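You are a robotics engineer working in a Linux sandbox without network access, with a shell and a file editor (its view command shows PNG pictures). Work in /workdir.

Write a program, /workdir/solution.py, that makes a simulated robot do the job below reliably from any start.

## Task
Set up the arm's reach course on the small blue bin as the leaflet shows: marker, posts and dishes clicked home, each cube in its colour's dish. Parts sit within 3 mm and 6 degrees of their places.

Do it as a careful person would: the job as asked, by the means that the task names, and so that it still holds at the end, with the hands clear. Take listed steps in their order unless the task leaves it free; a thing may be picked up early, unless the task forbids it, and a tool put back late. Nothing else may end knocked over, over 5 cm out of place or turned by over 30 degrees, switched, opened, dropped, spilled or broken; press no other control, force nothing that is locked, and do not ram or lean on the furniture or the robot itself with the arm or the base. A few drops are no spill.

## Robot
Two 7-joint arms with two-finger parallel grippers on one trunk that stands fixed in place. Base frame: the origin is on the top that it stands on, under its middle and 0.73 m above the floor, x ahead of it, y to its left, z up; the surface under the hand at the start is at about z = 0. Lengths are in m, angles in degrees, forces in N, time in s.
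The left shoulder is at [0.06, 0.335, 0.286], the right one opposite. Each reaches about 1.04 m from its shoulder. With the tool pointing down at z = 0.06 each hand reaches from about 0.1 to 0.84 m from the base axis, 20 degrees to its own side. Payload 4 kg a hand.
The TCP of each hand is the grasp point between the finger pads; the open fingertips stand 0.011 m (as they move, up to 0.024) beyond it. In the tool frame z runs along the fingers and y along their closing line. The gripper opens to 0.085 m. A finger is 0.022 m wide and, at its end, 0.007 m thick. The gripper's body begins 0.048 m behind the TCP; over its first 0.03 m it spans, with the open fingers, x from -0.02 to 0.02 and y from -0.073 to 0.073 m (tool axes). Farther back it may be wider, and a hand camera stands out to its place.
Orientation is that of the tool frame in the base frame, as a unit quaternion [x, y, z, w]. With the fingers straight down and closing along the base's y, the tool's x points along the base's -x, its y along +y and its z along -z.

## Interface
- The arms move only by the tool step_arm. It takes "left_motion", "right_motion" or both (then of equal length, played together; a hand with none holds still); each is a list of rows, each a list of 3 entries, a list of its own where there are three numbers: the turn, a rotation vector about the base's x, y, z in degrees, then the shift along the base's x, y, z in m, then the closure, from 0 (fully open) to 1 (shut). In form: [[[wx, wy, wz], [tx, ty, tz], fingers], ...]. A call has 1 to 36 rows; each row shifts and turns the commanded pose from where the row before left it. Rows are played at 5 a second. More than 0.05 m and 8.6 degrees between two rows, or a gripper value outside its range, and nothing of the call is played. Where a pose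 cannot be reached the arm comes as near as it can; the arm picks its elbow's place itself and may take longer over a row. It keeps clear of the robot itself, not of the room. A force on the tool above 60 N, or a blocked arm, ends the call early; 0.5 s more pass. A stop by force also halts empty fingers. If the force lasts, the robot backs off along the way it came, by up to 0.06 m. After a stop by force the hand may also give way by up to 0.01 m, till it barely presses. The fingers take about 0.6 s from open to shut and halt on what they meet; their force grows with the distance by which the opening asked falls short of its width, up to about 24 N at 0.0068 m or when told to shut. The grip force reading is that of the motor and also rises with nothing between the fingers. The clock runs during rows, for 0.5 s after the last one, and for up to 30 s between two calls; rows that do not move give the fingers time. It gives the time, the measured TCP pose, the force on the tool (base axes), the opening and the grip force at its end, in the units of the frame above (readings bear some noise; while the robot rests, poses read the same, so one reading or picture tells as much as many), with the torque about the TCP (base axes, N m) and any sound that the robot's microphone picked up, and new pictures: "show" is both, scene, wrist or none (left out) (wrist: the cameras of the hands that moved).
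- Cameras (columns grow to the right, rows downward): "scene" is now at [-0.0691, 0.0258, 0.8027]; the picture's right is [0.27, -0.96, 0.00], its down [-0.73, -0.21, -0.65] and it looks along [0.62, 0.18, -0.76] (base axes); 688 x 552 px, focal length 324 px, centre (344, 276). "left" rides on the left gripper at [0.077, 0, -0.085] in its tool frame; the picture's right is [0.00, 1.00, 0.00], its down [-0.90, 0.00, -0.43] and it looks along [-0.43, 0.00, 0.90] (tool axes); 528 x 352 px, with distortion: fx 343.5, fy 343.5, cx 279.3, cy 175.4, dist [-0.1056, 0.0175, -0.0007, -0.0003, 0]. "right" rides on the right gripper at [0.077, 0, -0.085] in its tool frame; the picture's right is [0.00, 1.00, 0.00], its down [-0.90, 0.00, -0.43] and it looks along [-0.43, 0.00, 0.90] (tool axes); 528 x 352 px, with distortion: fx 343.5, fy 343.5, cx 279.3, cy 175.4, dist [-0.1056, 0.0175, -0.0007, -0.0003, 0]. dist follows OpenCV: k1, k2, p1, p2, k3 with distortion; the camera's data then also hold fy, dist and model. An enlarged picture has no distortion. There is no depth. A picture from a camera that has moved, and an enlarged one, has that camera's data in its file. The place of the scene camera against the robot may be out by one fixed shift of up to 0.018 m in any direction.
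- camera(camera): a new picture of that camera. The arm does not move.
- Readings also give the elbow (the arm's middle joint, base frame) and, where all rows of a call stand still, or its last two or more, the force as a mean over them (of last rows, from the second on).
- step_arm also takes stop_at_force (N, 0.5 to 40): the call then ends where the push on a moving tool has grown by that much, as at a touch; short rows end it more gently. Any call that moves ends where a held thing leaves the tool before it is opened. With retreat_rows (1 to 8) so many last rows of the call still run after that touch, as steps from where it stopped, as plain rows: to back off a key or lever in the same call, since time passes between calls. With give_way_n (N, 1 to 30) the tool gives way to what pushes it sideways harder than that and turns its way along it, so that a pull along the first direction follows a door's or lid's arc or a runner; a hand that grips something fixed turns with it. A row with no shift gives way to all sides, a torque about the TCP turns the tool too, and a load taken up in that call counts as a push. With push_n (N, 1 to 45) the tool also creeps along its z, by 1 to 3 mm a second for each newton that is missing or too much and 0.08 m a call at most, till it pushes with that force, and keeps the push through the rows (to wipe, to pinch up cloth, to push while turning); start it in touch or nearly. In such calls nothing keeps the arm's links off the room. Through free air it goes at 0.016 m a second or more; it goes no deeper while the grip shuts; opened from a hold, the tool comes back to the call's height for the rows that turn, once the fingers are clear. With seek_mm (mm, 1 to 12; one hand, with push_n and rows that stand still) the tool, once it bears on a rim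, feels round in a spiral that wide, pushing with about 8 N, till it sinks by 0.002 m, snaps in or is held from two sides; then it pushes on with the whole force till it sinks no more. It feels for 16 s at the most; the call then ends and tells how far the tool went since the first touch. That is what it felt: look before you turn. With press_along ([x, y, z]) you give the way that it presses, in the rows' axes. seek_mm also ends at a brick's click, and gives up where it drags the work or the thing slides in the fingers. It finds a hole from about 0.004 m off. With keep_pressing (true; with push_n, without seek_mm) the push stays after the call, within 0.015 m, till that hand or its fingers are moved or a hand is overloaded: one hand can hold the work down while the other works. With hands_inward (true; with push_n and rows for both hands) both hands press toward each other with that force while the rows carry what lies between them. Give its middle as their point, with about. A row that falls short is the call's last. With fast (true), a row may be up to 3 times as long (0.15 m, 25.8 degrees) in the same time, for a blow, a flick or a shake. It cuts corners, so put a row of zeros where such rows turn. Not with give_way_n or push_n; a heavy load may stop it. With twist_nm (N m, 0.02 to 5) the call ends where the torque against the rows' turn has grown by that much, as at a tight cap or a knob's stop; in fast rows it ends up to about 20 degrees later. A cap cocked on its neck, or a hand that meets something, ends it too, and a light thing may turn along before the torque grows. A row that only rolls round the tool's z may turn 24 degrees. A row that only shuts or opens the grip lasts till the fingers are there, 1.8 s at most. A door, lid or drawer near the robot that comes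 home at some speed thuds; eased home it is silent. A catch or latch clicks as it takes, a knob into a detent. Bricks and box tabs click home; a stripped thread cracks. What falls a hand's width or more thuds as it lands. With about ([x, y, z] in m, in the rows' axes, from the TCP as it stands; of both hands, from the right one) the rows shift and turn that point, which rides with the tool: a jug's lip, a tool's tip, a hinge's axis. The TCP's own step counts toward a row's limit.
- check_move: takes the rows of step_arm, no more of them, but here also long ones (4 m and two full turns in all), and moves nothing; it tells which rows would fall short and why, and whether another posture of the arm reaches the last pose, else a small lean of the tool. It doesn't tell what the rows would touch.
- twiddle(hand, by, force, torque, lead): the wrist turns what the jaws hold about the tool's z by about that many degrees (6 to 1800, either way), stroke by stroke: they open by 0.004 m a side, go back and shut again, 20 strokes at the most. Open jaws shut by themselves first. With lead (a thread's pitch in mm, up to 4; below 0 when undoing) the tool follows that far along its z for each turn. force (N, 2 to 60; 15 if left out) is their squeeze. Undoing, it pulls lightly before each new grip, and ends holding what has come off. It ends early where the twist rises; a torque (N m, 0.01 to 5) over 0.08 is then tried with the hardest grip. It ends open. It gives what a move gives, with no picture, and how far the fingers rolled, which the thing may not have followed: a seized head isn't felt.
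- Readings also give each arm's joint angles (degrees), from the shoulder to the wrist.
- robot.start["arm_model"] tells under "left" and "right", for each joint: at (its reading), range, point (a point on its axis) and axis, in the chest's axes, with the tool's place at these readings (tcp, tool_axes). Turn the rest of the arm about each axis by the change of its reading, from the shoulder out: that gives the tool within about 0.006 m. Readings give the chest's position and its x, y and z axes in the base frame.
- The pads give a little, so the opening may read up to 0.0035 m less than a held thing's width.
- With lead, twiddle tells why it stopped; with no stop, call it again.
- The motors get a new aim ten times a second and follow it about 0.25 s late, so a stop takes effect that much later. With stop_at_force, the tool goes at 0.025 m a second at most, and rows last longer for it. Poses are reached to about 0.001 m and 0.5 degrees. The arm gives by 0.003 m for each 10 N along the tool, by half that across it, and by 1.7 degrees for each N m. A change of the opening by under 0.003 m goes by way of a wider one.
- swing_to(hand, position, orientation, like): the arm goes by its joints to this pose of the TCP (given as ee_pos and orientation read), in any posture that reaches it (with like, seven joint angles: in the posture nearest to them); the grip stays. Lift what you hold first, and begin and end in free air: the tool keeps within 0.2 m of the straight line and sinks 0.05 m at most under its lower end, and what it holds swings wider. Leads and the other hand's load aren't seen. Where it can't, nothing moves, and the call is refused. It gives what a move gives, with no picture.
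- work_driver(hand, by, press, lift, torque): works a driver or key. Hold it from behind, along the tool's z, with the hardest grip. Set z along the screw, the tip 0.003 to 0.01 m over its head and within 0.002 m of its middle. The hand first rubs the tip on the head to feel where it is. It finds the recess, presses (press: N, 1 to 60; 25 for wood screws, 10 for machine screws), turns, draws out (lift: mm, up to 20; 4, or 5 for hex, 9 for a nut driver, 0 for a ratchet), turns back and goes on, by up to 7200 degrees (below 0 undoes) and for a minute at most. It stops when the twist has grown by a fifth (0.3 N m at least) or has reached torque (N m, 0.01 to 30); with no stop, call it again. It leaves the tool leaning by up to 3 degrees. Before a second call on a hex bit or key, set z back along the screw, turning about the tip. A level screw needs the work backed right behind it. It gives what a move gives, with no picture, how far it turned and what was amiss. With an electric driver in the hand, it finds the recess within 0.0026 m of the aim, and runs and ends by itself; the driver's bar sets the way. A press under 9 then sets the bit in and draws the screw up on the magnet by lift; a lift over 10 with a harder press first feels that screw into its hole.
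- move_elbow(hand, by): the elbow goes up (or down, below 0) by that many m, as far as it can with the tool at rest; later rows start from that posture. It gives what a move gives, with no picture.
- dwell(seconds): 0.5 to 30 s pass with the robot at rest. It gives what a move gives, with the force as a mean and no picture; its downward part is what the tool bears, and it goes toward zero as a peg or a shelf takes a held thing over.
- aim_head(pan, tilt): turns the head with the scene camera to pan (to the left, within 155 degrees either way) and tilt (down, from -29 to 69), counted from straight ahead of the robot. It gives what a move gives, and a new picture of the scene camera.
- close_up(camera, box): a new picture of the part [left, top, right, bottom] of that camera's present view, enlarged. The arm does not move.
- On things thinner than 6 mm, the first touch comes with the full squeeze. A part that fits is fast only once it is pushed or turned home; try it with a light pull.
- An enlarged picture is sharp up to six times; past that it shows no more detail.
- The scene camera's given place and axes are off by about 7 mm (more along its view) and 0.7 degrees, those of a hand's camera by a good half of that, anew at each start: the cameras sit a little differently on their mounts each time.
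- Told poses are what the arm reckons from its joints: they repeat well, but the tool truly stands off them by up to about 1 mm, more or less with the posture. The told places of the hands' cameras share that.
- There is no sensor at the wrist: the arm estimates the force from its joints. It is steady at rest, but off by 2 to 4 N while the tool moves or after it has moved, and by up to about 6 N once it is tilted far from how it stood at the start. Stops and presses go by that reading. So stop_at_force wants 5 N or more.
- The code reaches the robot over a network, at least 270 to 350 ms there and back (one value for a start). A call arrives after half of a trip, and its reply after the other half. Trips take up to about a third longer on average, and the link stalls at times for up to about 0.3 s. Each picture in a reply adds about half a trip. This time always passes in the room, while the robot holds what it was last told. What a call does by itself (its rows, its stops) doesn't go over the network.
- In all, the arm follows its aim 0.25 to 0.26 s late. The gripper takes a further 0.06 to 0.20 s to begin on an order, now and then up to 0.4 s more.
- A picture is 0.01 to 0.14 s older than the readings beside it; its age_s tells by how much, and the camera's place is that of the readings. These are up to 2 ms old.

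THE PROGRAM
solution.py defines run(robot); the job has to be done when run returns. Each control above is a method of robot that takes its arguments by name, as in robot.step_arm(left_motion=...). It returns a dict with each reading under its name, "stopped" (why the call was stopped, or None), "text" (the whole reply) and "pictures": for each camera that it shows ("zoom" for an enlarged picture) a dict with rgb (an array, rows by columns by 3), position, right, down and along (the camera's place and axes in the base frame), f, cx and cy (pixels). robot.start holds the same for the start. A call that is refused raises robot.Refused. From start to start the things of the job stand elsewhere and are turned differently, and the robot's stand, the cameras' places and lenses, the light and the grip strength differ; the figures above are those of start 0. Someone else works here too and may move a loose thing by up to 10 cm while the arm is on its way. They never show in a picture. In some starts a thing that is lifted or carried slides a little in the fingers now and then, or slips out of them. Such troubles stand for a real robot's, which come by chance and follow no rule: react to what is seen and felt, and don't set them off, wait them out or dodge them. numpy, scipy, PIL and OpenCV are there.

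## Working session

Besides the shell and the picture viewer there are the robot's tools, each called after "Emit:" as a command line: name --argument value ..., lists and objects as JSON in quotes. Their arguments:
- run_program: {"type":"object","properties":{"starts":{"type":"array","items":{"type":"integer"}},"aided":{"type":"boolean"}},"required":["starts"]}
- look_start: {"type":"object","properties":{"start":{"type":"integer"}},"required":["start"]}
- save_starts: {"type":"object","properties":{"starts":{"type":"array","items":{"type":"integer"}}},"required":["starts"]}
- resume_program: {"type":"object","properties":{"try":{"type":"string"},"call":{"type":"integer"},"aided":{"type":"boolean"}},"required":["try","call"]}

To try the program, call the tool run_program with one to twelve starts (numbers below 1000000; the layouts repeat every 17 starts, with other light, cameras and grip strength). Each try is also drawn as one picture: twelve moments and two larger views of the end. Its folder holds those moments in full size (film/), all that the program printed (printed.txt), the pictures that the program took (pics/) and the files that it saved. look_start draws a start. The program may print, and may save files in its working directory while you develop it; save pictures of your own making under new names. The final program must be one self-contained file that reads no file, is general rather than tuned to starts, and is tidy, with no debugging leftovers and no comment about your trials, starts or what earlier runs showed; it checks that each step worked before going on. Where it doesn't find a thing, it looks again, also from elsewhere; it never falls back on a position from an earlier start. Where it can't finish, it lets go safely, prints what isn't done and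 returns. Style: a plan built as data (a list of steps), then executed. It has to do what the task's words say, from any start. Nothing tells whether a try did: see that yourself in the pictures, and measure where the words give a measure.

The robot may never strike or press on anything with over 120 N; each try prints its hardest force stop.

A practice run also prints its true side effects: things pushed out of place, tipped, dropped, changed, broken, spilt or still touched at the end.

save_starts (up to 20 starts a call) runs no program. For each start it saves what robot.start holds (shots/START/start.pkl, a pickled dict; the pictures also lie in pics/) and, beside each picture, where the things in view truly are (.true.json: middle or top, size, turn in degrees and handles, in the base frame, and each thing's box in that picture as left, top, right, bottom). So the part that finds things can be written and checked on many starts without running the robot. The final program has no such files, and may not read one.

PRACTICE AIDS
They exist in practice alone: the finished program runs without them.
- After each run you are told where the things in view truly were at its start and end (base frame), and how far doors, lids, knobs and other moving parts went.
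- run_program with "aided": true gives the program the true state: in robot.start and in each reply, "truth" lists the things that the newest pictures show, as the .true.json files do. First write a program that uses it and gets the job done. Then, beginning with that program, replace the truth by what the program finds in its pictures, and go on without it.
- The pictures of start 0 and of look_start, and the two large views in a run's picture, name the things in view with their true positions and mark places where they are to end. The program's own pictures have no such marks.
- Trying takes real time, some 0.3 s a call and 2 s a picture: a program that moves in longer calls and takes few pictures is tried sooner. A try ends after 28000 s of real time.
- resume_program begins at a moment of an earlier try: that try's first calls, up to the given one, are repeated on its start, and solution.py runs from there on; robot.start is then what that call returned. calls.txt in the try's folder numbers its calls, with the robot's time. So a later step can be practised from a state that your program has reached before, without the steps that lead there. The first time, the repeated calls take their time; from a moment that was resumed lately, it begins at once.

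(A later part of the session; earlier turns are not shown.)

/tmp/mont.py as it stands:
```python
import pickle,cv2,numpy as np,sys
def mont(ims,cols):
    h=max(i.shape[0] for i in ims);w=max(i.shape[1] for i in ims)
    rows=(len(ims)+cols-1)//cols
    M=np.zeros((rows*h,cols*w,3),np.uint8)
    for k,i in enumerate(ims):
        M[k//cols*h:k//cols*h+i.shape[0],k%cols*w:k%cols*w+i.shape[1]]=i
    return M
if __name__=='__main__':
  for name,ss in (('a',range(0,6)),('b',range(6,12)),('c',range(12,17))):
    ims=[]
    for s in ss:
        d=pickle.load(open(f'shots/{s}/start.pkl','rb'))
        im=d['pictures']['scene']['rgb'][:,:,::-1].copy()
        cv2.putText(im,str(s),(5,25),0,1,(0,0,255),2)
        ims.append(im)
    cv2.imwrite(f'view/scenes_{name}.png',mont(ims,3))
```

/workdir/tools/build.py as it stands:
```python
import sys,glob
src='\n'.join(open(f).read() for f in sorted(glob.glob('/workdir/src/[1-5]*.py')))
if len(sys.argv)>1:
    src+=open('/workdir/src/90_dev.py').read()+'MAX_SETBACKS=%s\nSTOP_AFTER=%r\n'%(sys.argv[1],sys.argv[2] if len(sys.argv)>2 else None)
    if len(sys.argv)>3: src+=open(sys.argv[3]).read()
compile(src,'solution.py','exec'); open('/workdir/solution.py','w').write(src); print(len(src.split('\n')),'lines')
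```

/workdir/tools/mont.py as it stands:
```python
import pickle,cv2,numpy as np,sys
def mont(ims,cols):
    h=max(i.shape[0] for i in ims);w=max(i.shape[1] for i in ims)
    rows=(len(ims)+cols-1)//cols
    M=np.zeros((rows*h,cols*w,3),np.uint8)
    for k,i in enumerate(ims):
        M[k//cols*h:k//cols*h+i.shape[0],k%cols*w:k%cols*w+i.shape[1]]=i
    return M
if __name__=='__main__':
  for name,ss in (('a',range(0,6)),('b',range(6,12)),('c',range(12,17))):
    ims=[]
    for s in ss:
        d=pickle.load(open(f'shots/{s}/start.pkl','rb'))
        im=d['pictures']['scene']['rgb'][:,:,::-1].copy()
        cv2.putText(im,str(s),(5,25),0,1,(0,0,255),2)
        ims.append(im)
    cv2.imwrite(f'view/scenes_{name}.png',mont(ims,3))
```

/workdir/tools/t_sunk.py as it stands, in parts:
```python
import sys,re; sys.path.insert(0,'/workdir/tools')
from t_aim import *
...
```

```bash
cd /workdir && cat src/20_see.py
```

```text
# ---------------------------------------------------------------- seeing

def sample(image, pixels):
    """The image's values at pixel places of any shape."""
    flat = np.float32(pixels).reshape(-1, 2)
    padded = np.resize(flat, (-(-len(flat) // 1024), 1024, 2))
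    values = cv2.remap(image, padded, None, cv2.INTER_LINEAR, borderMode=cv2.BORDER_REPLICATE)
    return values.reshape((-1,) + image.shape[2:])[:len(flat)].reshape(pixels.shape[:-1] + image.shape[2:])


def blur(image, sigma):
    """Gaussian blur; a wide one is done at a smaller size."""
    if sigma < 8:
        return cv2.GaussianBlur(image, (0, 0), sigma)
    small = cv2.resize(image, None, fx=3 / sigma, fy=3 / sigma, interpolation=cv2.INTER_AREA)
    return cv2.resize(cv2.GaussianBlur(small, (0, 0), 3), image.shape[1::-1], interpolation=cv2.INTER_LINEAR)


def peaks(image, apart, least, most):
    """The (column, row) of the highest local maxima, the highest first."""
    size = int(apart) * 2 + 1
    rows, columns = np.nonzero((image >= cv2.dilate(image, np.ones((size, size)))) & (image > least))
    found = []
    for k in np.argsort(-image[rows, columns])[:50 * most]:
        if all(np.hypot(columns[k] - column, rows[k] - row) > apart for column, row in found):
            found.append((columns[k], rows[k]))
    return np.array(found[:most], int).reshape(-1, 2)


def grey_balance(rgb):
    """The colour cast, from the nearly grey pixels."""
    pixels = rgb[::3, ::3].reshape(-1, 3) + 4.0
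    top = pixels.max(1)
    grey = pixels[(pixels.min(1) > 0.72 * top) & (top > 55) & (top < 245)]
    return np.median(grey / grey.mean(1, keepdims=True), 0) if len(grey) > 200 else np.ones(3)


def hue_gap(hue, colour):
    return np.abs((hue - colour.hue + 180) % 360 - 180)


def likeness(hsv, colour):
    """How much each pixel looks like the colour, from 0 to 1."""
    hue, saturation, value = np.moveaxis(hsv, -1, 0)
    return (ramp(hue_gap(hue, colour), 1.5 * colour.tolerance, 0.6 * colour.tolerance) * ramp(value, 14, 26)
            * ramp(saturation, colour.faint, colour.full) * ramp(saturation, colour.strong + 0.1, colour.strong))


class View:
    """A picture and its camera. Mount is the camera's offset from its told pose: shift, turn and the arm's sag."""

    def __init__(self, picture, mount=np.zeros(7), cast=None):
        self.cast = grey_balance(picture["rgb"]) if cast is None else cast
        self.rgb = np.float32((picture["rgb"] + 4.0) / self.cast)
        self.size = np.array(self.rgb.shape[1::-1])
        self.focal = picture["f"]
        self.centre = np.array([picture["cx"], picture["cy"]])
        self.lens = np.array(picture.get("dist", np.zeros(5)), float)
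        self.told = make_pose(np.stack([picture[k] for k in ("right", "down", "along")], 1), picture["position"])
        self.hsv = cv2.cvtColor(blur(self.rgb, 0.7), cv2.COLOR_RGB2HSV)
        self.glare = blur(np.float32(picture["rgb"].max(2) > 242), 0.7)
        self.free = np.ones(self.rgb.shape[:2], np.float32)
        self.set_mount(mount)

    def set_mount(self, mount):
        offset = make_pose(Rotation.from_rotvec(mount[3:6]).as_matrix(), mount[:3])
        self.camera = shifted(self.told @ offset, -mount[6] * UP)
        self.eye = self.camera[:3, 3]

    def project(self, points):
        x, y, depth = np.moveaxis(to_local(self.camera, points), -1, 0)
        depth = np.maximum(depth, 1e-3)
        x, y = x / depth, y / depth
        k1, k2, p1, p2 = self.lens[:4]
        square = np.minimum(x * x + y * y, 2.5)
        radial = 1 + square * (k1 + k2 * square)
        return np.stack([x * radial + 2 * p1 * x * y + p2 * (square + 2 * x * x),
                         y * radial + 2 * p2 * x * y + p1 * (square + 2 * y * y)], -1) * self.focal + self.centre

    def on_level(self, pixels, height):
        """Where the pixels' rays meet a level plane."""
        flat = (np.reshape(pixels, (-1, 1, 2)) - self.centre) / self.focal
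        flat = cv2.undistortPoints(flat, np.eye(3), self.lens)[:, 0]
        rays = np.column_stack([flat, np.ones(len(flat))]) @ self.camera[:3, :3].T
        points = self.eye + rays * ((height - self.eye[2]) / np.minimum(rays[:, 2], -1e-3))[:, None]
        return points.reshape(np.shape(pixels)[:-1] + (3,))

    def cover(self, points):
        """Marks the pixels as blocked that lie within the hull of the points."""
        cv2.fillConvexPoly(self.free, cv2.convexHull(np.int32(self.project(points).round())), 0)

    def shows(self, pixels, border=2):
        return ((pixels >= border) & (pixels <= self.size - 1 - border)).all(-1) & (sample(self.free, pixels) > 0.5)

    def scale(self, point):
        """Pixels for each m at a point."""
        return self.focal / max(to_local(self.camera, point)[2], 0.05)

    def mask(self, colour, scale):
        """Where the colour shows. White is what outshines its surroundings; glare takes on the colour beside it."""
        if colour is not WHITE:
            like = np.float32(likeness(self.hsv, colour))
            return np.maximum(like, self.glare * (0.3 + 0.7 * ramp(blur(like, 0.006 * scale), 0.02, 0.12)))
        _, saturation, value = np.moveaxis(self.hsv, -1, 0)
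        shrink = min(1.0, 400 / scale)
        small = cv2.resize(np.uint8(np.minimum(value, 255)), None, fx=shrink, fy=shrink, interpolation=cv2.INTER_AREA)
        around = cv2.resize(cv2.medianBlur(small, int(0.04 * scale * shrink) * 2 + 1), value.shape[::-1]) + 1.0
        white = np.float32(ramp(value / around, 1.03, 1.25) * ramp(saturation, 0.24, 0.13))
        disc = cv2.getStructuringElement(cv2.MORPH_ELLIPSE, (int(0.0045 * scale) * 2 + 1,) * 2)
        return cv2.morphologyEx(white, cv2.MORPH_CLOSE, disc)


def find_rings(view, around, half):
    """The middles of the plate's ringed holes within half (x, y) of a level pose, as pixels of the view."""
    step = max(0.0003, 0.6 / view.scale(around[:3, 3]))
    x, y = np.meshgrid(*(np.arange(-h, h, step) for h in half))
    pixels = view.project(to_world(around, np.stack([x, y, 0 * x], -1)))
    flat = sample(np.ascontiguousarray(view.rgb.min(2)), pixels)
    reach = int(0.0105 / step)
    radius = np.hypot(*np.mgrid[-reach:reach + 1, -reach:reach + 1]) * step
    ring = np.float32(ramp(radius, 0.0050, 0.0060) - 0.7 * ramp(radius, 0.0075, 0.0085))
    match = cv2.matchTemplate(flat, ring, cv2.TM_CCOEFF_NORMED)
    whole = cv2.erode(np.uint8(view.shows(pixels)), np.uint8(radius < 0.009))[reach:-reach, reach:-reach]
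    found = []
    for column, row in peaks(match * whole, 0.015 / step, 0.68, 25):
        patch = match[max(row - 1, 0):row + 2, max(column - 1, 0):column + 2]
        if patch.shape == (3, 3):
            fine = [(line[0] - line[2]) / min(2 * (line[0] - 2 * line[1] + line[2]), -1e-9)
                    for line in (patch[1], patch[:, 1])]
            found.append([*((np.array([column, row]) + np.clip(fine, -1, 1) + reach) * step - half), 0])
    return view.project(to_world(around, np.reshape(found, (-1, 3))))


def find_plate(view, near):
    """The plate's pose from its holes and its stripe, or None."""
    pixels = find_rings(view, level_pose(*near[:2], PLATE_TOP, 0), np.array([0.24, 0.24]))
    if len(pixels) < 7:
        return None
    rings = view.on_level(pixels, PLATE_TOP)
    yellow = likeness(view.hsv, PLASTIC["yellow"])
    best, best_score = None, 0
    for ring, hole in itertools.product(rings[:8], HOLES):
        rotations = turn("z", np.radians(np.arange(0, 360, 2)))
        poses = make_pose(rotations, ring - rotations @ hole)
        misses = np.linalg.norm(to_world(poses, HOLES)[:, :, None] - rings, axis=-1).min(2)
        holes = ramp(misses, 0.012, 0.002).sum(1)
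        striped = sample(yellow, view.project(to_world(poses, STRIPE[4:-4:3]))).mean(1)
        scores = np.where((holes > 6) & (striped > 0.25), holes + 3 * striped, 0)
        if scores.max() > best_score:
            best, best_score = poses[scores.argmax()], scores.max()
    return best


def match_holes(view, plate):
    """The holes (plate frame) that the view shows and their pixels, given the plate's pose within 2 cm."""
    pixels = find_rings(view, plate, np.array([0.080, 0.127]))
    if not len(pixels):
        return HOLES[:0], pixels
    rings = to_local(plate, view.on_level(pixels, plate[2, 3]))
    holes = HOLES[cdist(rings, HOLES).argmin(1)]
    offsets = rings - holes
    agree = np.linalg.norm(offsets - np.median(offsets, 0), axis=1) < 0.006
    return holes[agree], pixels[agree]


def adjust(sightings, plate, with_mount=False):
    """Fits the plate's pose to (view, holes, pixels) sightings, and the camera's mount too if asked."""
    start = np.concatenate([plate[:2, 3], [yaw_of(plate)], np.zeros(7 * with_mount)])
    leeway = np.array([1, 1, 0.05] + [0.01] * 3 + [0.02] * 3 + [0.0003] if with_mount else [1, 1, 0.01])

    def misses(values):
        pose, found = level_pose(*values[:2], PLATE_TOP, values[2]), []
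        for view, holes, pixels in sightings:
            if with_mount:
                view.set_mount(values[3:])
            found.append((view.project(to_world(pose, holes)) - pixels).ravel())
        return np.concatenate(found)

    def misfit(values):
        errors = misses(values) / 0.4
        return np.concatenate([(values - start) / leeway, errors / (1 + errors ** 2 / 4) ** 0.25])

    values = least_squares(misfit, start, x_scale=0.001).x
    return level_pose(*values[:2], PLATE_TOP, values[2]), values[3:], np.median(np.abs(misses(values)))


def find_leaflet(view):
    """The leaflet's pose and a score, from its three black drawings of the plate."""
    drawings = [(-0.133, 0.194, -0.21), (0.001, 0.062, -0.21), (0.136, 0.067, 0.0)]
    inner = [(x, y, 0) for x in (-0.018, 0, 0.018) for y in (-0.024, -0.008, 0.012, 0.032)]
    outer = [(x, y, 0) for x in (-0.041, 0.041) for y in (-0.034, -0.012, 0.010, 0.034)]
    dark, bright = (Easel.on_sheet([to_world(level_pose(x, y, 0, lean), spots)[:, :2] for x, y, lean in drawings])
                    for spots in (inner, outer))
    light = np.log(view.rgb.mean(2))
    smooth = blur(light, 1.5)

    def score(values):
        poses = level_pose(values[:, 0], values[:, 1], 0, values[:, 2])
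        total = 0
        for inside, outside in zip(dark, bright):
            pixels = view.project(to_world(poses, np.concatenate([inside, outside])))
            shade = sample(smooth, pixels)
            low, high = shade[:, :len(inside)], shade[:, len(inside):]
            contrast = high.mean(1) - low.mean(1) - high.std(1) - 0.5 * low.std(1)
            total = total + np.tanh(np.maximum(contrast, 0)) * view.shows(pixels).all(1)
        return total * (((view.eye - poses[:, :3, 3]) * poses[:, :3, 1]).sum(1) < 0)

    size = 0.022 * view.focal / 0.5
    yaws = np.radians(np.arange(0, 360, 4))
    guesses = [np.zeros((1, 3))]
    for pixel in peaks(blur(light, 2 * size) - blur(light, 0.6 * size), size, 0.08, 25):
        for middle in dark.mean(1):
            places = view.on_level(pixel, middle[2]) - turn("z", yaws) @ middle
            guesses.append(np.column_stack([places[:, :2], yaws]))
    guesses = np.concatenate(guesses)
    random = np.random.default_rng(0)
    for spread in (0.012, 0.008, 0.005, 0.003, 0.002):
        kept = guesses[np.argsort(-score(guesses))[:25]]
        guesses = np.concatenate([kept] + [kept + random.normal(0, spread, kept.shape) * (1, 1, 6) for _ in range(60)])
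    scores = score(guesses)
    x, y, yaw = guesses[scores.argmax()]
    return level_pose(x, y, 0, yaw), scores.max()


# Score tells how well the shape fits; alone, how surely it is this part: it shows in full and its colour ends at
# its outline. Tint goes from 0, where it has another part's colour, to 1.
Sighting = namedtuple("Sighting", "pose score alone tint", defaults=(0.0, 0.0, 0.5))
Outline = namedtuple("Outline", "points normals rim")


class Fitter:
    """Fits a part's shape to a view: by its colour's outline first, then by the edges."""

    # Brightness and two colour differences, the latter weighted up since shadows have none.
    CHANNELS = np.float32([[0.33, 0.34, 0.33], [1.2, -1.2, 0], [0.6, 0.6, -1.2]])
    # From coarse to fine: how far to each side of the outline the picture is probed, and the weight of the edges.
    STAGES = ((0.006, 0), (0.004, 0), (0.0025, 0.5), (0.0015, 1), (0.001, 1), (0.0006, 1))

    def __init__(self, view, part, near, obstacles=()):
        self.view, self.part, self.obstacles = view, part, obstacles
        self.scale = view.scale(near)
        self.like = np.float32(view.mask(part.colour, self.scale))
        self.channels = blur(view.rgb @ self.CHANNELS.T, 0.7)
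        self.random = np.random.default_rng(0)

    def outline(self, pose):
        """The visible edge points, their normals in the picture, and which lie on the body's rim."""
        shape, view = self.part.shape, self.view
        eye = to_local(pose, view.eye)
        points, directions, body = shape.edges(eye)
        pixels = view.project(to_world(pose, points))
        along = unit(view.project(to_world(pose, points + 1e-4 * directions)) - pixels)
        normals = along[:, ::-1] * (1, -1)
        normals *= np.where(((pixels - pixels[body].mean(0)) * normals).sum(1) < 0, -1, 1)[:, None]
        beyond = (normals @ pixels[body].T).max(1) - (normals * pixels).sum(1)
        seen = ~hidden([Obstacle(shape, np.eye(4), 0, False)], points, eye, 0.0001) & view.shows(pixels)
        return Outline(points[seen], normals[seen], (body & (beyond < 0.0004 * self.scale))[seen])

    def uncovered(self, pose):
        outline = self.outline(pose)
        if not self.obstacles or not len(outline.points):
            return outline
        clear = ~hidden(self.obstacles, to_world(pose, outline.points), self.view.eye, 0.0015)
        return Outline(*(values[clear] for values in outline))

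    def contrast(self, pixels, normals, step):
        ahead, behind = (sample(self.channels, pixels + sign * step * normals) for sign in (1, -1))
        return np.linalg.norm(ahead - behind, axis=-1) / (ahead[..., 0] + behind[..., 0] + 30) * 2

    def colour_step(self, pixels, outline, step):
        """The mean likeness just inside the body's rim, and just outside it."""
        pixels, normals = pixels[..., outline.rim, :], outline.normals[outline.rim]
        inward = min(step, 0.6 * self.part.shape.radius * self.scale)
        return [sample(self.like, pixels + np.multiply.outer(np.array([0.4, 1.0]) * far, normals).reshape(
            (2,) + (1,) * (pixels.ndim - 2) + normals.shape)).mean((0, -1)) for far in (-inward, step)]

    def tint(self, pixels):
        """How clearly the pixels have the part's hue rather than another of the kit. Those in glare don't tell."""
        colour, palette = self.part.colour, (PAPER if self.part.kind == "cube" else PLASTIC).values()
        if colour not in palette:
            return 1.0
        hsv = cv2.cvtColor(sample(self.view.rgb, pixels), cv2.COLOR_RGB2HSV)
        telling = (np.any([likeness(hsv, other) > 0.3 for other in palette], 0)
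                   & (sample(self.view.glare, pixels) < 0.2) & self.view.shows(pixels))
        if not telling.any():
            return 0.5
        off = {other: np.median(hue_gap(hsv[telling][:, 0], other)) for other in palette}
        lead = -off.pop(colour) + min(off.values())
        return 0.5 + np.clip(lead / 20, -0.5, 0.5) * ramp(telling.mean(), 0.005, 0.04)

    def end_marks(self, pose):
        """How clearly the edges show that tell a pegged part's ends apart: its peg and the rings on its top."""
        points, normals, _ = self.uncovered(pose)
        telling = (np.hypot(*points.T[:2]) < self.part.shape.radius - 0.001) & (points[:, 2] <= self.part.shape.high)
        if not telling.any():
            return 0.0
        contrast = self.contrast(self.view.project(to_world(pose, points[telling])), normals[telling], 1)
        return (contrast / (contrast + 0.15)).sum() / (telling.sum() + 3)

    def refit(self, start, spread, **frame):
        """Like fit, but a pose close to start holds unless one farther off is clearly better."""
        close = self.fit(start, np.array(spread) / 3, self.STAGES[3:], **frame)
        far = close if close.score > 0.9 else self.fit(start, spread, self.STAGES, **frame)
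        return far if far.score > close.score + 0.05 else close

    def fit(self, start, spread, stages, axes=np.eye(3), pivot=None):
        """The best pose near start. Spread is how far it may be off: shifts (m), then turns (degrees)."""
        pivot = self.part.shape.middle if pivot is None else pivot
        spread = np.array(spread) * np.repeat([1, np.pi / 180], 3)
        basis = np.diag(spread)[spread > 0]

        def posed(values):
            change = np.atleast_2d(values) @ basis
            rotations = Rotation.from_rotvec(change[:, 3:] @ axes.T).as_matrix() @ start[:3, :3]
            return make_pose(rotations, to_world(start, pivot) + change[:, :3] @ axes.T - rotations @ pivot)

        values, scatter = np.zeros(len(basis)), np.eye(len(basis))
        for step, edge_weight in stages:
            outline = (self.outline if step > 0.003 else self.uncovered)(posed(values)[0])
            if outline.rim.sum() < 8:
                return Sighting(start)
            trials = self.random.multivariate_normal(values, scatter, 70 * len(basis))
            pixels = self.view.project(to_world(posed(trials), outline.points))
            inside, outside = self.colour_step(pixels, outline, max(step, 0.0012) * self.scale + 1)
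            scores = inside - outside
            if edge_weight:
                contrast = self.contrast(pixels, outline.normals, max(0.6 * step * self.scale, 1))
                scores = scores + edge_weight * (contrast / (contrast + 0.15)).mean(1)
            if step == 0.004 and scores.max() < 0.2:
                return Sighting(start)
            best = trials[np.argsort(0.003 * (trials ** 2).sum(1) - scores)[:7 * len(basis)]]
            values, scatter = best.mean(0), 1.3 * np.cov(best.T) + 0.08 * scatter

        for reach in (0.0010, 0.0007, 0.0005):
            outline = self.uncovered(posed(values)[0])
            if outline.rim.sum() < 8:
                return Sighting(start)
            pixels = self.view.project(to_world(posed(np.vstack([values, values + 1e-3 * np.eye(len(basis))])),
                                                outline.points))
            slopes = ((pixels[1:] - pixels[0]) * outline.normals).sum(-1).T / 1e-3
            offsets, strength = self.nearest_edges(pixels[0], outline.normals, reach * self.scale + 1.5)
            noise = 0.0002 * self.scale + 0.3
            change = np.zeros(len(basis))
            for _ in range(5):
                weights = strength / (1 + ((offsets - slopes @ change) / noise) ** 2) / (2 * noise ** 2)
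                change = np.linalg.solve(slopes.T * weights @ slopes + np.eye(len(basis)),
                                         slopes.T * weights @ offsets - values)
            values = values + change
        tolerance = (0.0009 if self.part.kind in ("cube", "holder") else 0.0004) * self.scale + 0.6
        support = np.mean(strength * (np.abs(offsets - slopes @ change) < tolerance))
        pose = posed(values)[0]
        rim, normals = pixels[0][outline.rim], outline.normals[outline.rim]
        middle = self.view.project(to_world(pose, self.part.shape.middle))
        inside = np.mean([sample(self.like, rim + share * (middle - rim)) for share in (0.2, 0.4, 0.65)], 0)
        outside = np.mean([sample(self.like, rim + (far * self.scale + 1.5) * normals) for far in (0.002, 0.005)], 0)
        ending = ramp(outside / (inside.mean() + 1e-6), 0.7, 0.3).mean()
        share = len(outline.points) / max(len(self.outline(pose).points), 1)
        whole = self.view.shows(self.view.project(to_world(pose, self.part.shape.edges(UP)[0]))).mean()
        tint = self.tint(np.linspace(rim, middle[None], 14)[1:-2])
        score = support * ramp(inside.mean(), -0.1, 0.7) * ramp(share * whole, 0.2, 0.5) * ramp(tint, 0.2, 0.45)
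        alone = ramp(share * whole, 0.3, 0.75) * ramp(ending, 0.4, 0.85) * ramp(tint, 0.2, 0.7)
        return Sighting(pose, score, alone, tint)

    def nearest_edges(self, pixels, normals, reach):
        """For each pixel the offset of the clearest edge along its normal, and how clear that is (0 to 1)."""
        steps = np.linspace(-reach, reach, 21)
        probes = pixels[:, None] + steps[:, None] * normals[:, None]
        ahead, behind = (sample(self.channels, probes + sign * normals[:, None]) for sign in (1, -1))
        profile = np.linalg.norm(ahead - behind, axis=-1)
        before, middle, after = profile[:, :-2], profile[:, 1:-1], profile[:, 2:]
        crest = np.sqrt(middle) * (middle >= before) * (middle >= after) * (1 - 0.5 * (steps[1:-1] / reach) ** 2)
        pick = np.arange(len(pixels)), crest.argmax(1)
        fine = (before - after)[pick] / np.minimum(2 * (before - 2 * middle + after)[pick], -1e-6)
        contrast = 2 * middle[pick] / ((ahead + behind)[:, 1:-1, 0][pick] + 30)
        offsets = steps[1:-1][pick[1]] + np.clip(fine, -0.5, 0.5) * (steps[1] - steps[0])
        return offsets, ramp(contrast, 0.03, 0.10) * (crest[pick] > 0)


def resting_pose(shape, rotation, spot):
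    """The pose of a shape that touches the floor in this orientation, with its middle over a spot on it."""
    height = -((shape.edges(UP)[0] - shape.middle) @ rotation[2]).min()
    return make_pose(rotation, spot + height * UP - rotation @ shape.middle)


def tilted(tilts, step):
    """Rotations that tilt a thing by each of the angles toward every side, step apart (degrees)."""
    return [turn("z", np.radians(side)) @ turn("y", np.radians(tilt))
            for tilt in tilts for side in range(0, 360 if tilt % 180 else 1, step)]


def stance_rotations(part, stance):
    """The orientations from which a part is fitted that is "upright", "lying" or "propped" on something."""
    if stance == "lying":
        return tilted(LYING[part.kind], 45)
    if stance == "propped":
        return tilted({"cube": (0, 28), "post": (70, 110)}.get(part.kind, (0, 25, 65, 115, 155, 180)), 45)
    yaws = {"holder": range(0, 180, 15), "cube": range(0, 90, 30)}.get(part.kind, [0])
    return turn("z", np.radians(yaws))


def freedom(part, pose, propped, shifts, angle):
    """The spread and the axes for fitting a loose part. Unless it is propped, it only slides and turns on the level."""
    symmetric = isinstance(part.shape, Round)
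    if propped:
        return dict(spread=(*shifts, angle, angle, 0 if symmetric else angle), axes=pose[:3, :3])
    spins = symmetric and abs(pose[2, 2]) > 0.99
    return dict(spread=(*shifts[:2], 0, 0, 0, 0 if spins else angle), axes=turn("z", yaw_of(pose)))


def colour_patches(fitter, world):
    """The pixels where a part's colour gathers, but for those on the known things of that colour."""
    view, part, colour = fitter.view, fitter.part, fitter.part.name.split()[0]
    size = min(part.shape.radius, 0.02) * fitter.scale
    like = fitter.like * view.free
    pixels = peaks(blur(like, 0.6 * size) - 0.7 * blur(like, 2.0 * size), 1.5 * size, 0.12, 14)
    twins = [to_world(twin.pose, twin.shape.edges(UP)[0]) for twin in world.parts.values()
             if twin is not part and twin.name.startswith(colour) and (twin.home or twin.score > CERTAIN)]
    for twin in twins + [to_world(world.plate, STRIPE)] * (colour == "yellow"):
        outline = cv2.convexHull(np.float32(view.project(twin)))
        pixels = [pixel for pixel in pixels if cv2.pointPolygonTest(outline, np.float32(pixel), True) < -2]
    return pixels


def footings(fitter, world, pixels, stance):
    """The spots on which a part that shows at one of the pixels may rest."""
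    view, part, holder = fitter.view, fitter.part, fitter.part is world.holder
    for pixel, floor in itertools.product(pixels, (0,) if holder else (0, HOLDER_TOP, LID_FLOOR, PLATE_TOP)):
        sunk = PEG * (part.pegged and stance == "upright" and floor in (HOLDER_TOP, PLATE_TOP))
        height = {"upright": part.shape.middle[2] - sunk, "lying": part.shape.radius, "propped": 0.022}[stance]
        middle = view.on_level(pixel, floor + height)
        if ((holder or world.floor(middle) == floor) and np.linalg.norm(middle - world.plate[:3, 3]) < 0.6
                and not hidden(fitter.obstacles, middle, view.eye, 0.006)
                and all(np.linalg.norm(middle - place) > 0.03 for place in part.ruled_out)):
            yield np.append(middle[:2], floor - sunk + 0.005 * (stance == "propped"))


def spot(view, world, part, obstacles):
    """The best sighting of a loose part anywhere in a view, and whether it is propped on something."""
    fitter = Fitter(view, part, view.on_level(view.size / 2, 0.03), obstacles)
    pixels = colour_patches(fitter, world)
    best, best_propped, certain = Sighting(None), False, False
    for stance, trust, tries in (("upright", 1, 5), ("lying", 0.9, 4), ("propped", 0.75, 2 * part.strayed)):
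        propped = stance == "propped"
        spread = ((0.005, 0.04), 8) if part is world.holder else ([0.008 if propped else 0.005] * 3, 20)
        for footing in itertools.islice(footings(fitter, world, pixels, stance), tries):
            if certain or best.score > 0.9 * trust:
                break
            for rotation in stance_rotations(part, stance):
                start = resting_pose(part.shape, rotation, footing)
                seen = fitter.fit(start, stages=Fitter.STAGES, **freedom(part, start, propped, *spread))
                score = seen.score * seen.alone
                if trust * score > best.score:
                    best, best_propped, certain = seen._replace(score=trust * score), propped, score > CERTAIN
    return best, best_propped


def visible_share(view, part, pose, obstacles):
    corners = to_world(pose, part.shape.edges(UP)[0][::3])
    return (view.shows(view.project(corners)) & ~hidden(obstacles, corners, view.eye, 0.002)).mean()


def follow(view, world, part, obstacles):
    """A new sighting of a loose part near its known pose.

    One with a peg may be end for end where it lies, and in a hole or on top of the board where it stands.
    """
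    fitter, floor = Fitter(view, part, part.middle, obstacles), world.floor(part.middle)
    upright = part.pose[2, 2] > 0.9 and not part.propped
    leeway = freedom(part, part.pose, part.propped, [0.004] * 3, 6)
    if upright and floor == PLATE_TOP:
        leeway = dict(spread=(0.002, 0.002, 0.001, 2, 2, 6 * (part.kind == "cube")))
    seen = fitter.refit(part.pose, **leeway)
    if part.pegged and upright and floor in (HOLDER_TOP, PLATE_TOP):
        sight, rise = view.eye - part.middle, np.copysign(PEG, floor - PEG / 2 - part.pose[2, 3])
        other = fitter.refit(shifted(seen.pose, sight * rise / sight[2]), **leeway)
        return other if other.score > seen.score + 0.02 else seen
    if part.pegged and abs(part.pose[2, 2]) < 0.5:
        if fitter.end_marks(part.flipped(seen.pose)) > fitter.end_marks(seen.pose) + 0.02:
            return seen._replace(pose=part.flipped(seen.pose))
    return seen


def seated_fit(view, world, part, obstacles):
    """A sighting of a part at its place, where it can only be off by the play that its seat leaves."""
    start = world.landing(part)
    fitter = Fitter(view, part, start[:3, 3], obstacles)
    if part.pegged:
        return fitter.refit(start, (0.0003, 0.0003, 0, 2.5, 2.5, 0), pivot=PEG * UP)
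    start = shifted(start, np.clip((part.pose - start)[:3, 3], -0.005, 0.005) * (1, 1, 0))
    if part.kind == "dish":
        return fitter.refit(start, (0.002, 0.002, 0, 1.5, 1.5, 0), pivot=PIN * UP)
    flat = fitter.refit(start, (0.002, 0.002, 0, 0, 0, 4))
    perched = flat if flat.score > 0.7 else fitter.refit(shifted(start, 0.003 * UP), (0.004, 0.004, 0.002, 8, 8, 6))
    return perched if perched.score > flat.score + 0.15 else flat


def held_fit(view, part, pose, spread):
    """A sighting of a held part. Spread counts across the fingers' closing line, along it, and upward."""
    axes = turn("z", np.arctan2(-pose[0, 1], pose[1, 1]))
    return Fitter(view, part, to_world(pose, part.shape.middle)).refit(pose, spread, axes=axes)
```

```bash
cd /workdir && cp -r src src_v7 && python3 tools/build.py && grep -c "DEV HOOKS" solution.py
```

```text
2058 lines
0
```

Emit:
run_program --starts '[103,105,116,110]'

```text
start 103: the program ran to its end; ended at 666 s after 303 calls; force stops 0; side effects: none; picture: runs/018_start103/film.png
truly, at the start (base frame, m): target cube middle [0.931, 0.321, 0.016], turned -72.0 degrees; target cube middle [0.549, 0.492, 0.016], turned -139.0 degrees; target cube middle [0.691, 0.522, 0.016], turned 72.0 degrees; target cube middle [0.58, 0.55, 0.016], turned -89.0 degrees; start marker middle [0.7, 0.039, 0.015], turned -62.0 degrees; target post middle [0.386, 0.339, 0.025], turned -109.0 degrees; target dish middle [0.458, 0.413, 0.012], turned 144.0 degrees; target post middle [0.541, 0.033, 0.038], turned 46.0 degrees; target dish middle [0.843, 0.282, 0.012], turned -119.0 degrees; target post middle [0.416, 0.154, 0.045], turned 46.0 degrees; target dish middle [0.741, 0.434, 0.012], turned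 146.0 degrees; target post middle [0.499, 0.073, 0.052], turned 46.0 degrees; target dish middle [0.677, 0.373, 0.012], turned 47.0 degrees; course leaflet middle [0.296, 0.539, 0.133], turned 56.0 degrees; peg plate middle [0.592, 0.228, 0.125], turned 45.0 degrees; small bin lid middle [0.59, 0.23, 0.119], turned 45.0 degrees
truly, at the end (base frame, m): target cube middle [0.59, 0.165, 0.194], turned -45.0 degrees; target cube middle [0.621, 0.259, 0.209], turned -136.0 degrees; target cube middle [0.526, 0.229, 0.223], turned 45.0 degrees; target cube middle [0.525, 0.293, 0.236], turned -135.0 degrees; start marker middle [0.687, 0.194, 0.136], turned -91.0 degrees; target post middle [0.591, 0.163, 0.146], turned -124.0 degrees; target dish middle [0.591, 0.163, 0.173], turned 129.0 degrees; target post middle [0.622, 0.259, 0.153], turned 16.0 degrees; target dish middle [0.622, 0.259, 0.187], turned -104.0 degrees; target post middle [0.526, 0.228, 0.16], turned 60.0 degrees; target dish middle [0.526, 0.227, 0.201], turned 101.0 degrees; target post middle [0.525, 0.292, 0.167], turned 106.0 degrees; target dish middle [0.525, 0.292, 0.215], turned 93.0 degrees; course leaflet middle [0.296, 0.539, 0.133], turned 56.0 degrees
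The course is set up.

start 105: the program ran to its end; ended at 776 s after 346 calls; force stops 0; side effects: none; picture: runs/018_start105/film.png
truly, at the start (base frame, m): target cube middle [0.376, 0.312, 0.016], turned -13.0 degrees; target cube middle [0.02, 0.136, 0.016], turned 114.0 degrees; target cube middle [0.292, 0.337, 0.016], turned -112.0 degrees; target cube middle [0.09, 0.223, 0.016], turned 173.0 degrees; start marker middle [0.117, -0.18, 0.015], turned -49.0 degrees; target post middle [0.107, -0.117, 0.025], turned 33.0 degrees; target dish middle [0.175, 0.367, 0.012], turned -145.0 degrees; target post middle [0.355, -0.105, 0.038], turned 91.0 degrees; target dish middle [0.462, 0.286, 0.012], turned 92.0 degrees; target post middle [0.181, -0.109, 0.045], turned 91.0 degrees; target dish middle [0.193, 0.268, 0.012], turned 114.0 degrees; target post middle [0.297, -0.106, 0.052], turned 91.0 degrees; target dish middle [0.366, 0.232, 0.012], turned 84.0 degrees; peg plate middle [0.258, 0.08, 0.125], turned 90.0 degrees; small bin lid middle [0.255, 0.08, 0.119], turned 90.0 degrees; small bin middle [0.255, 0.08, 0.063], turned 90.0 degrees
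truly, at the end (base frame, m): target cube middle [0.301, 0.034, 0.194], turned 0.0 degrees; target cube middle [0.255, 0.123, 0.208], turned 1.0 degrees; target cube middle [0.209, 0.033, 0.223], turned -179.0 degrees; target cube middle [0.162, 0.078, 0.237], turned 0.0 degrees; start marker middle [0.347, 0.124, 0.136], turned 41.0 degrees; target post middle [0.301, 0.033, 0.146], turned 93.0 degrees; target dish middle [0.301, 0.033, 0.173], turned -129.0 degrees; target post middle [0.255, 0.123, 0.153], turned 92.0 degrees; target dish middle [0.255, 0.123, 0.187], turned 93.0 degrees; target post middle [0.209, 0.033, 0.16], turned 92.0 degrees; target dish middle [0.209, 0.033, 0.201], turned 116.0 degrees; target post middle [0.163, 0.078, 0.167], turned 107.0 degrees; target dish middle [0.163, 0.078, 0.215], turned 10.0 degrees; wheel roller middle [0.143, -0.597, 0.02], turned 90.0 degrees; wheel roller middle [0.143, -0.649, 0.02], turned 90.0 degrees; power plug middle [0.247, 0.589, 0.008], turned 90.0 degrees
put in the pink cube: the pink cube cannot be reached
The course is set up.

start 116: the program ran to its end; ended at 847 s after 393 calls; force stops 0; side effects: none; picture: runs/018_start116/film.png
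truly, at the start (base frame, m): target cube middle [0.779, 0.29, 0.016], turned -116.0 degrees; target cube middle [0.597, 0.454, 0.016], turned 78.0 degrees; target cube middle [0.861, 0.377, 0.016], turned -103.0 degrees; target cube middle [0.658, 0.404, 0.016], turned 23.0 degrees; start marker middle [0.474, 0.011, 0.016], turned -86.0 degrees; target post middle [0.531, -0.003, 0.007], turned -128.0 degrees; target dish middle [0.715, 0.356, 0.012], turned -153.0 degrees; target post middle [0.431, 0.127, 0.038], turned 37.0 degrees; target dish middle [0.881, 0.268, 0.012], turned 118.0 degrees; target post middle [0.326, 0.266, 0.045], turned 37.0 degrees; target dish middle [0.491, 0.461, 0.012], turned -125.0 degrees; target post middle [0.396, 0.173, 0.052], turned 37.0 degrees; target dish middle [0.774, 0.409, 0.012], turned 51.0 degrees; course leaflet middle [0.368, 0.593, 0.133], turned 53.0 degrees; peg plate middle [0.592, 0.228, 0.125], turned 45.0 degrees; small bin lid middle [0.59, 0.23, 0.119], turned 45.0 degrees
truly, at the end (base frame, m): target cube middle [0.591, 0.162, 0.195], turned -134.0 degrees; target cube middle [0.619, 0.259, 0.209], turned 137.0 degrees; target cube middle [0.523, 0.227, 0.223], turned -134.0 degrees; target cube middle [0.522, 0.29, 0.237], turned 46.0 degrees; start marker middle [0.685, 0.194, 0.137], turned -40.0 degrees; target post middle [0.589, 0.162, 0.146], turned 4.0 degrees; target dish middle [0.589, 0.162, 0.174], turned -179.0 degrees; target post middle [0.619, 0.258, 0.154], turned 8.0 degrees; target dish middle [0.619, 0.258, 0.188], turned 132.0 degrees; target post middle [0.524, 0.226, 0.161], turned 37.0 degrees; target dish middle [0.524, 0.226, 0.202], turned -124.0 degrees; target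 post middle [0.522, 0.29, 0.167], turned 98.0 degrees; target dish middle [0.522, 0.29, 0.215], turned 68.0 degrees; course leaflet middle [0.368, 0.593, 0.133], turned 53.0 degrees
The course is set up.

start 110: the program ran to its end; ended at 586 s after 284 calls; force stops 0; side effects: none; picture: runs/018_start110/film.png
truly, at the start (base frame, m): target cube middle [0.861, 0.38, 0.016], turned 134.0 degrees; target cube middle [0.661, 0.48, 0.016], turned -68.0 degrees; target cube middle [0.759, 0.435, 0.016], turned 72.0 degrees; target cube middle [0.614, 0.424, 0.016], turned 127.0 degrees; start marker middle [0.395, 0.201, 0.015], turned -32.0 degrees; target post middle [0.386, 0.331, 0.025], turned 0.0 degrees; target dish middle [0.718, 0.515, 0.012], turned -46.0 degrees; target post middle [0.473, 0.003, 0.038], turned 60.0 degrees; target dish middle [0.82, 0.228, 0.012], turned 66.0 degrees; target post middle [0.323, 0.091, 0.045], turned 60.0 degrees; target dish middle [0.687, 0.391, 0.012], turned -82.0 degrees; target post middle [0.423, 0.032, 0.052], turned 60.0 degrees; target dish middle [0.788, 0.358, 0.012], turned 69.0 degrees; post holder middle [0.423, 0.032, 0.009], turned 60.0 degrees; course leaflet middle [0.355, 0.593, 0.133], turned 54.0 degrees; peg plate middle [0.592, 0.228, 0.125], turned 45.0 degrees
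truly, at the end (base frame, m): target cube middle [0.591, 0.162, 0.195], turned 135.0 degrees; target cube middle [0.623, 0.258, 0.209], turned -135.0 degrees; target cube middle [0.527, 0.226, 0.223], turned 45.0 degrees; target cube middle [0.525, 0.29, 0.237], turned -135.0 degrees; start marker middle [0.687, 0.194, 0.136], turned -61.0 degrees; target post middle [0.591, 0.162, 0.146], turned 0.0 degrees; target dish middle [0.591, 0.162, 0.173], turned -90.0 degrees; target post middle [0.622, 0.258, 0.153], turned 119.0 degrees; target dish middle [0.622, 0.258, 0.187], turned 52.0 degrees; target post middle [0.526, 0.226, 0.16], turned 120.0 degrees; target dish middle [0.526, 0.226, 0.201], turned -128.0 degrees; target post middle [0.524, 0.29, 0.167], turned 74.0 degrees; target dish middle [0.525, 0.29, 0.215], turned 25.0 degrees; course leaflet middle [0.355, 0.593, 0.133], turned 54.0 degrees
The course is set up.
```

```bash
cd /workdir && ls runs/018_start105 runs/018_start105/film | head -60; ls runs/018_start105/pics | wc -l; cat runs/018_start105/printed.txt
```

```text
runs/018_start105:
calls.txt
film
film.png
pics
printed.txt
solution.py

runs/018_start105/film:
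00_0s.png
01_22s.png
02_65s.png
03_88s.png
04_134s.png
05_174s.png
06_246s.png
07_305s.png
08_423s.png
09_524s.png
10_710s.png
11_776s.png
210
put in the pink cube: the pink cube cannot be reached
The course is set up.
```

View /workdir/runs/018_start105/film.png

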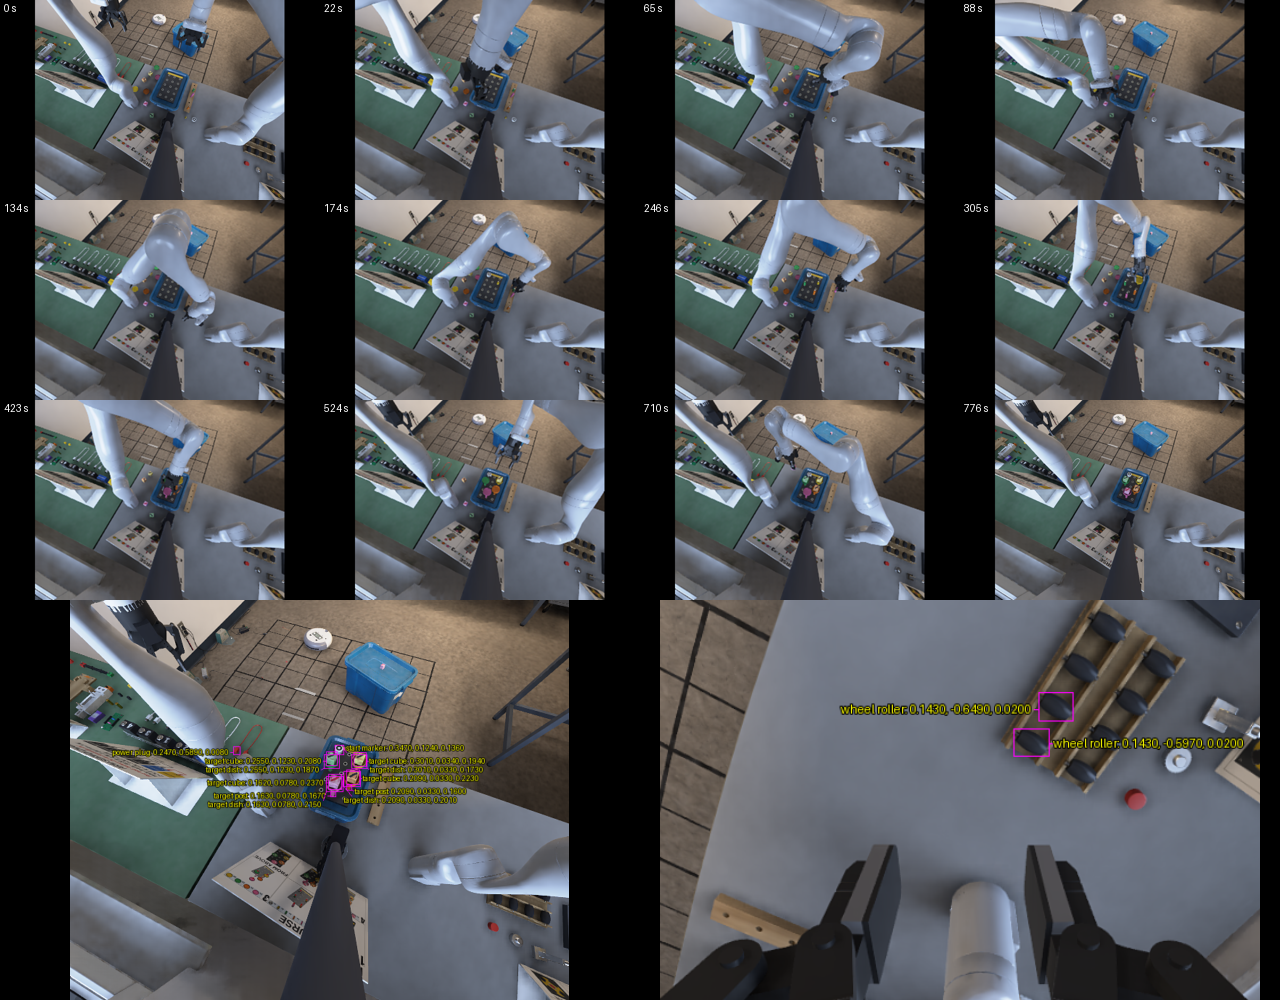

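```bash
cd /workdir && cat > tools/lastpics.py <<'E'
"""last wrist picture of each try of a run: lastpics.py out RUN..."""
import sys,glob,cv2,numpy as np
sys.path.insert(0,'/workdir/tools')
from mont import mont
ims=[]
for run in sys.argv[2:]:
    for d in sorted(glob.glob(f'/workdir/runs/{run}_*')):
        f=sorted(p for p in glob.glob(d+'/pics/*.png') if 'left' in p or 'right' in p)[-1]
        im=cv2.imread(f); cv2.putText(im,d.split('/')[-1],(3,14),0,0.5,(0,0,255),1); ims.append(im)
cv2.imwrite(sys.argv[1],mont(ims,2))
E
python3 tools/lastpics.py view/last.png 018
```

```text
(no output)
```

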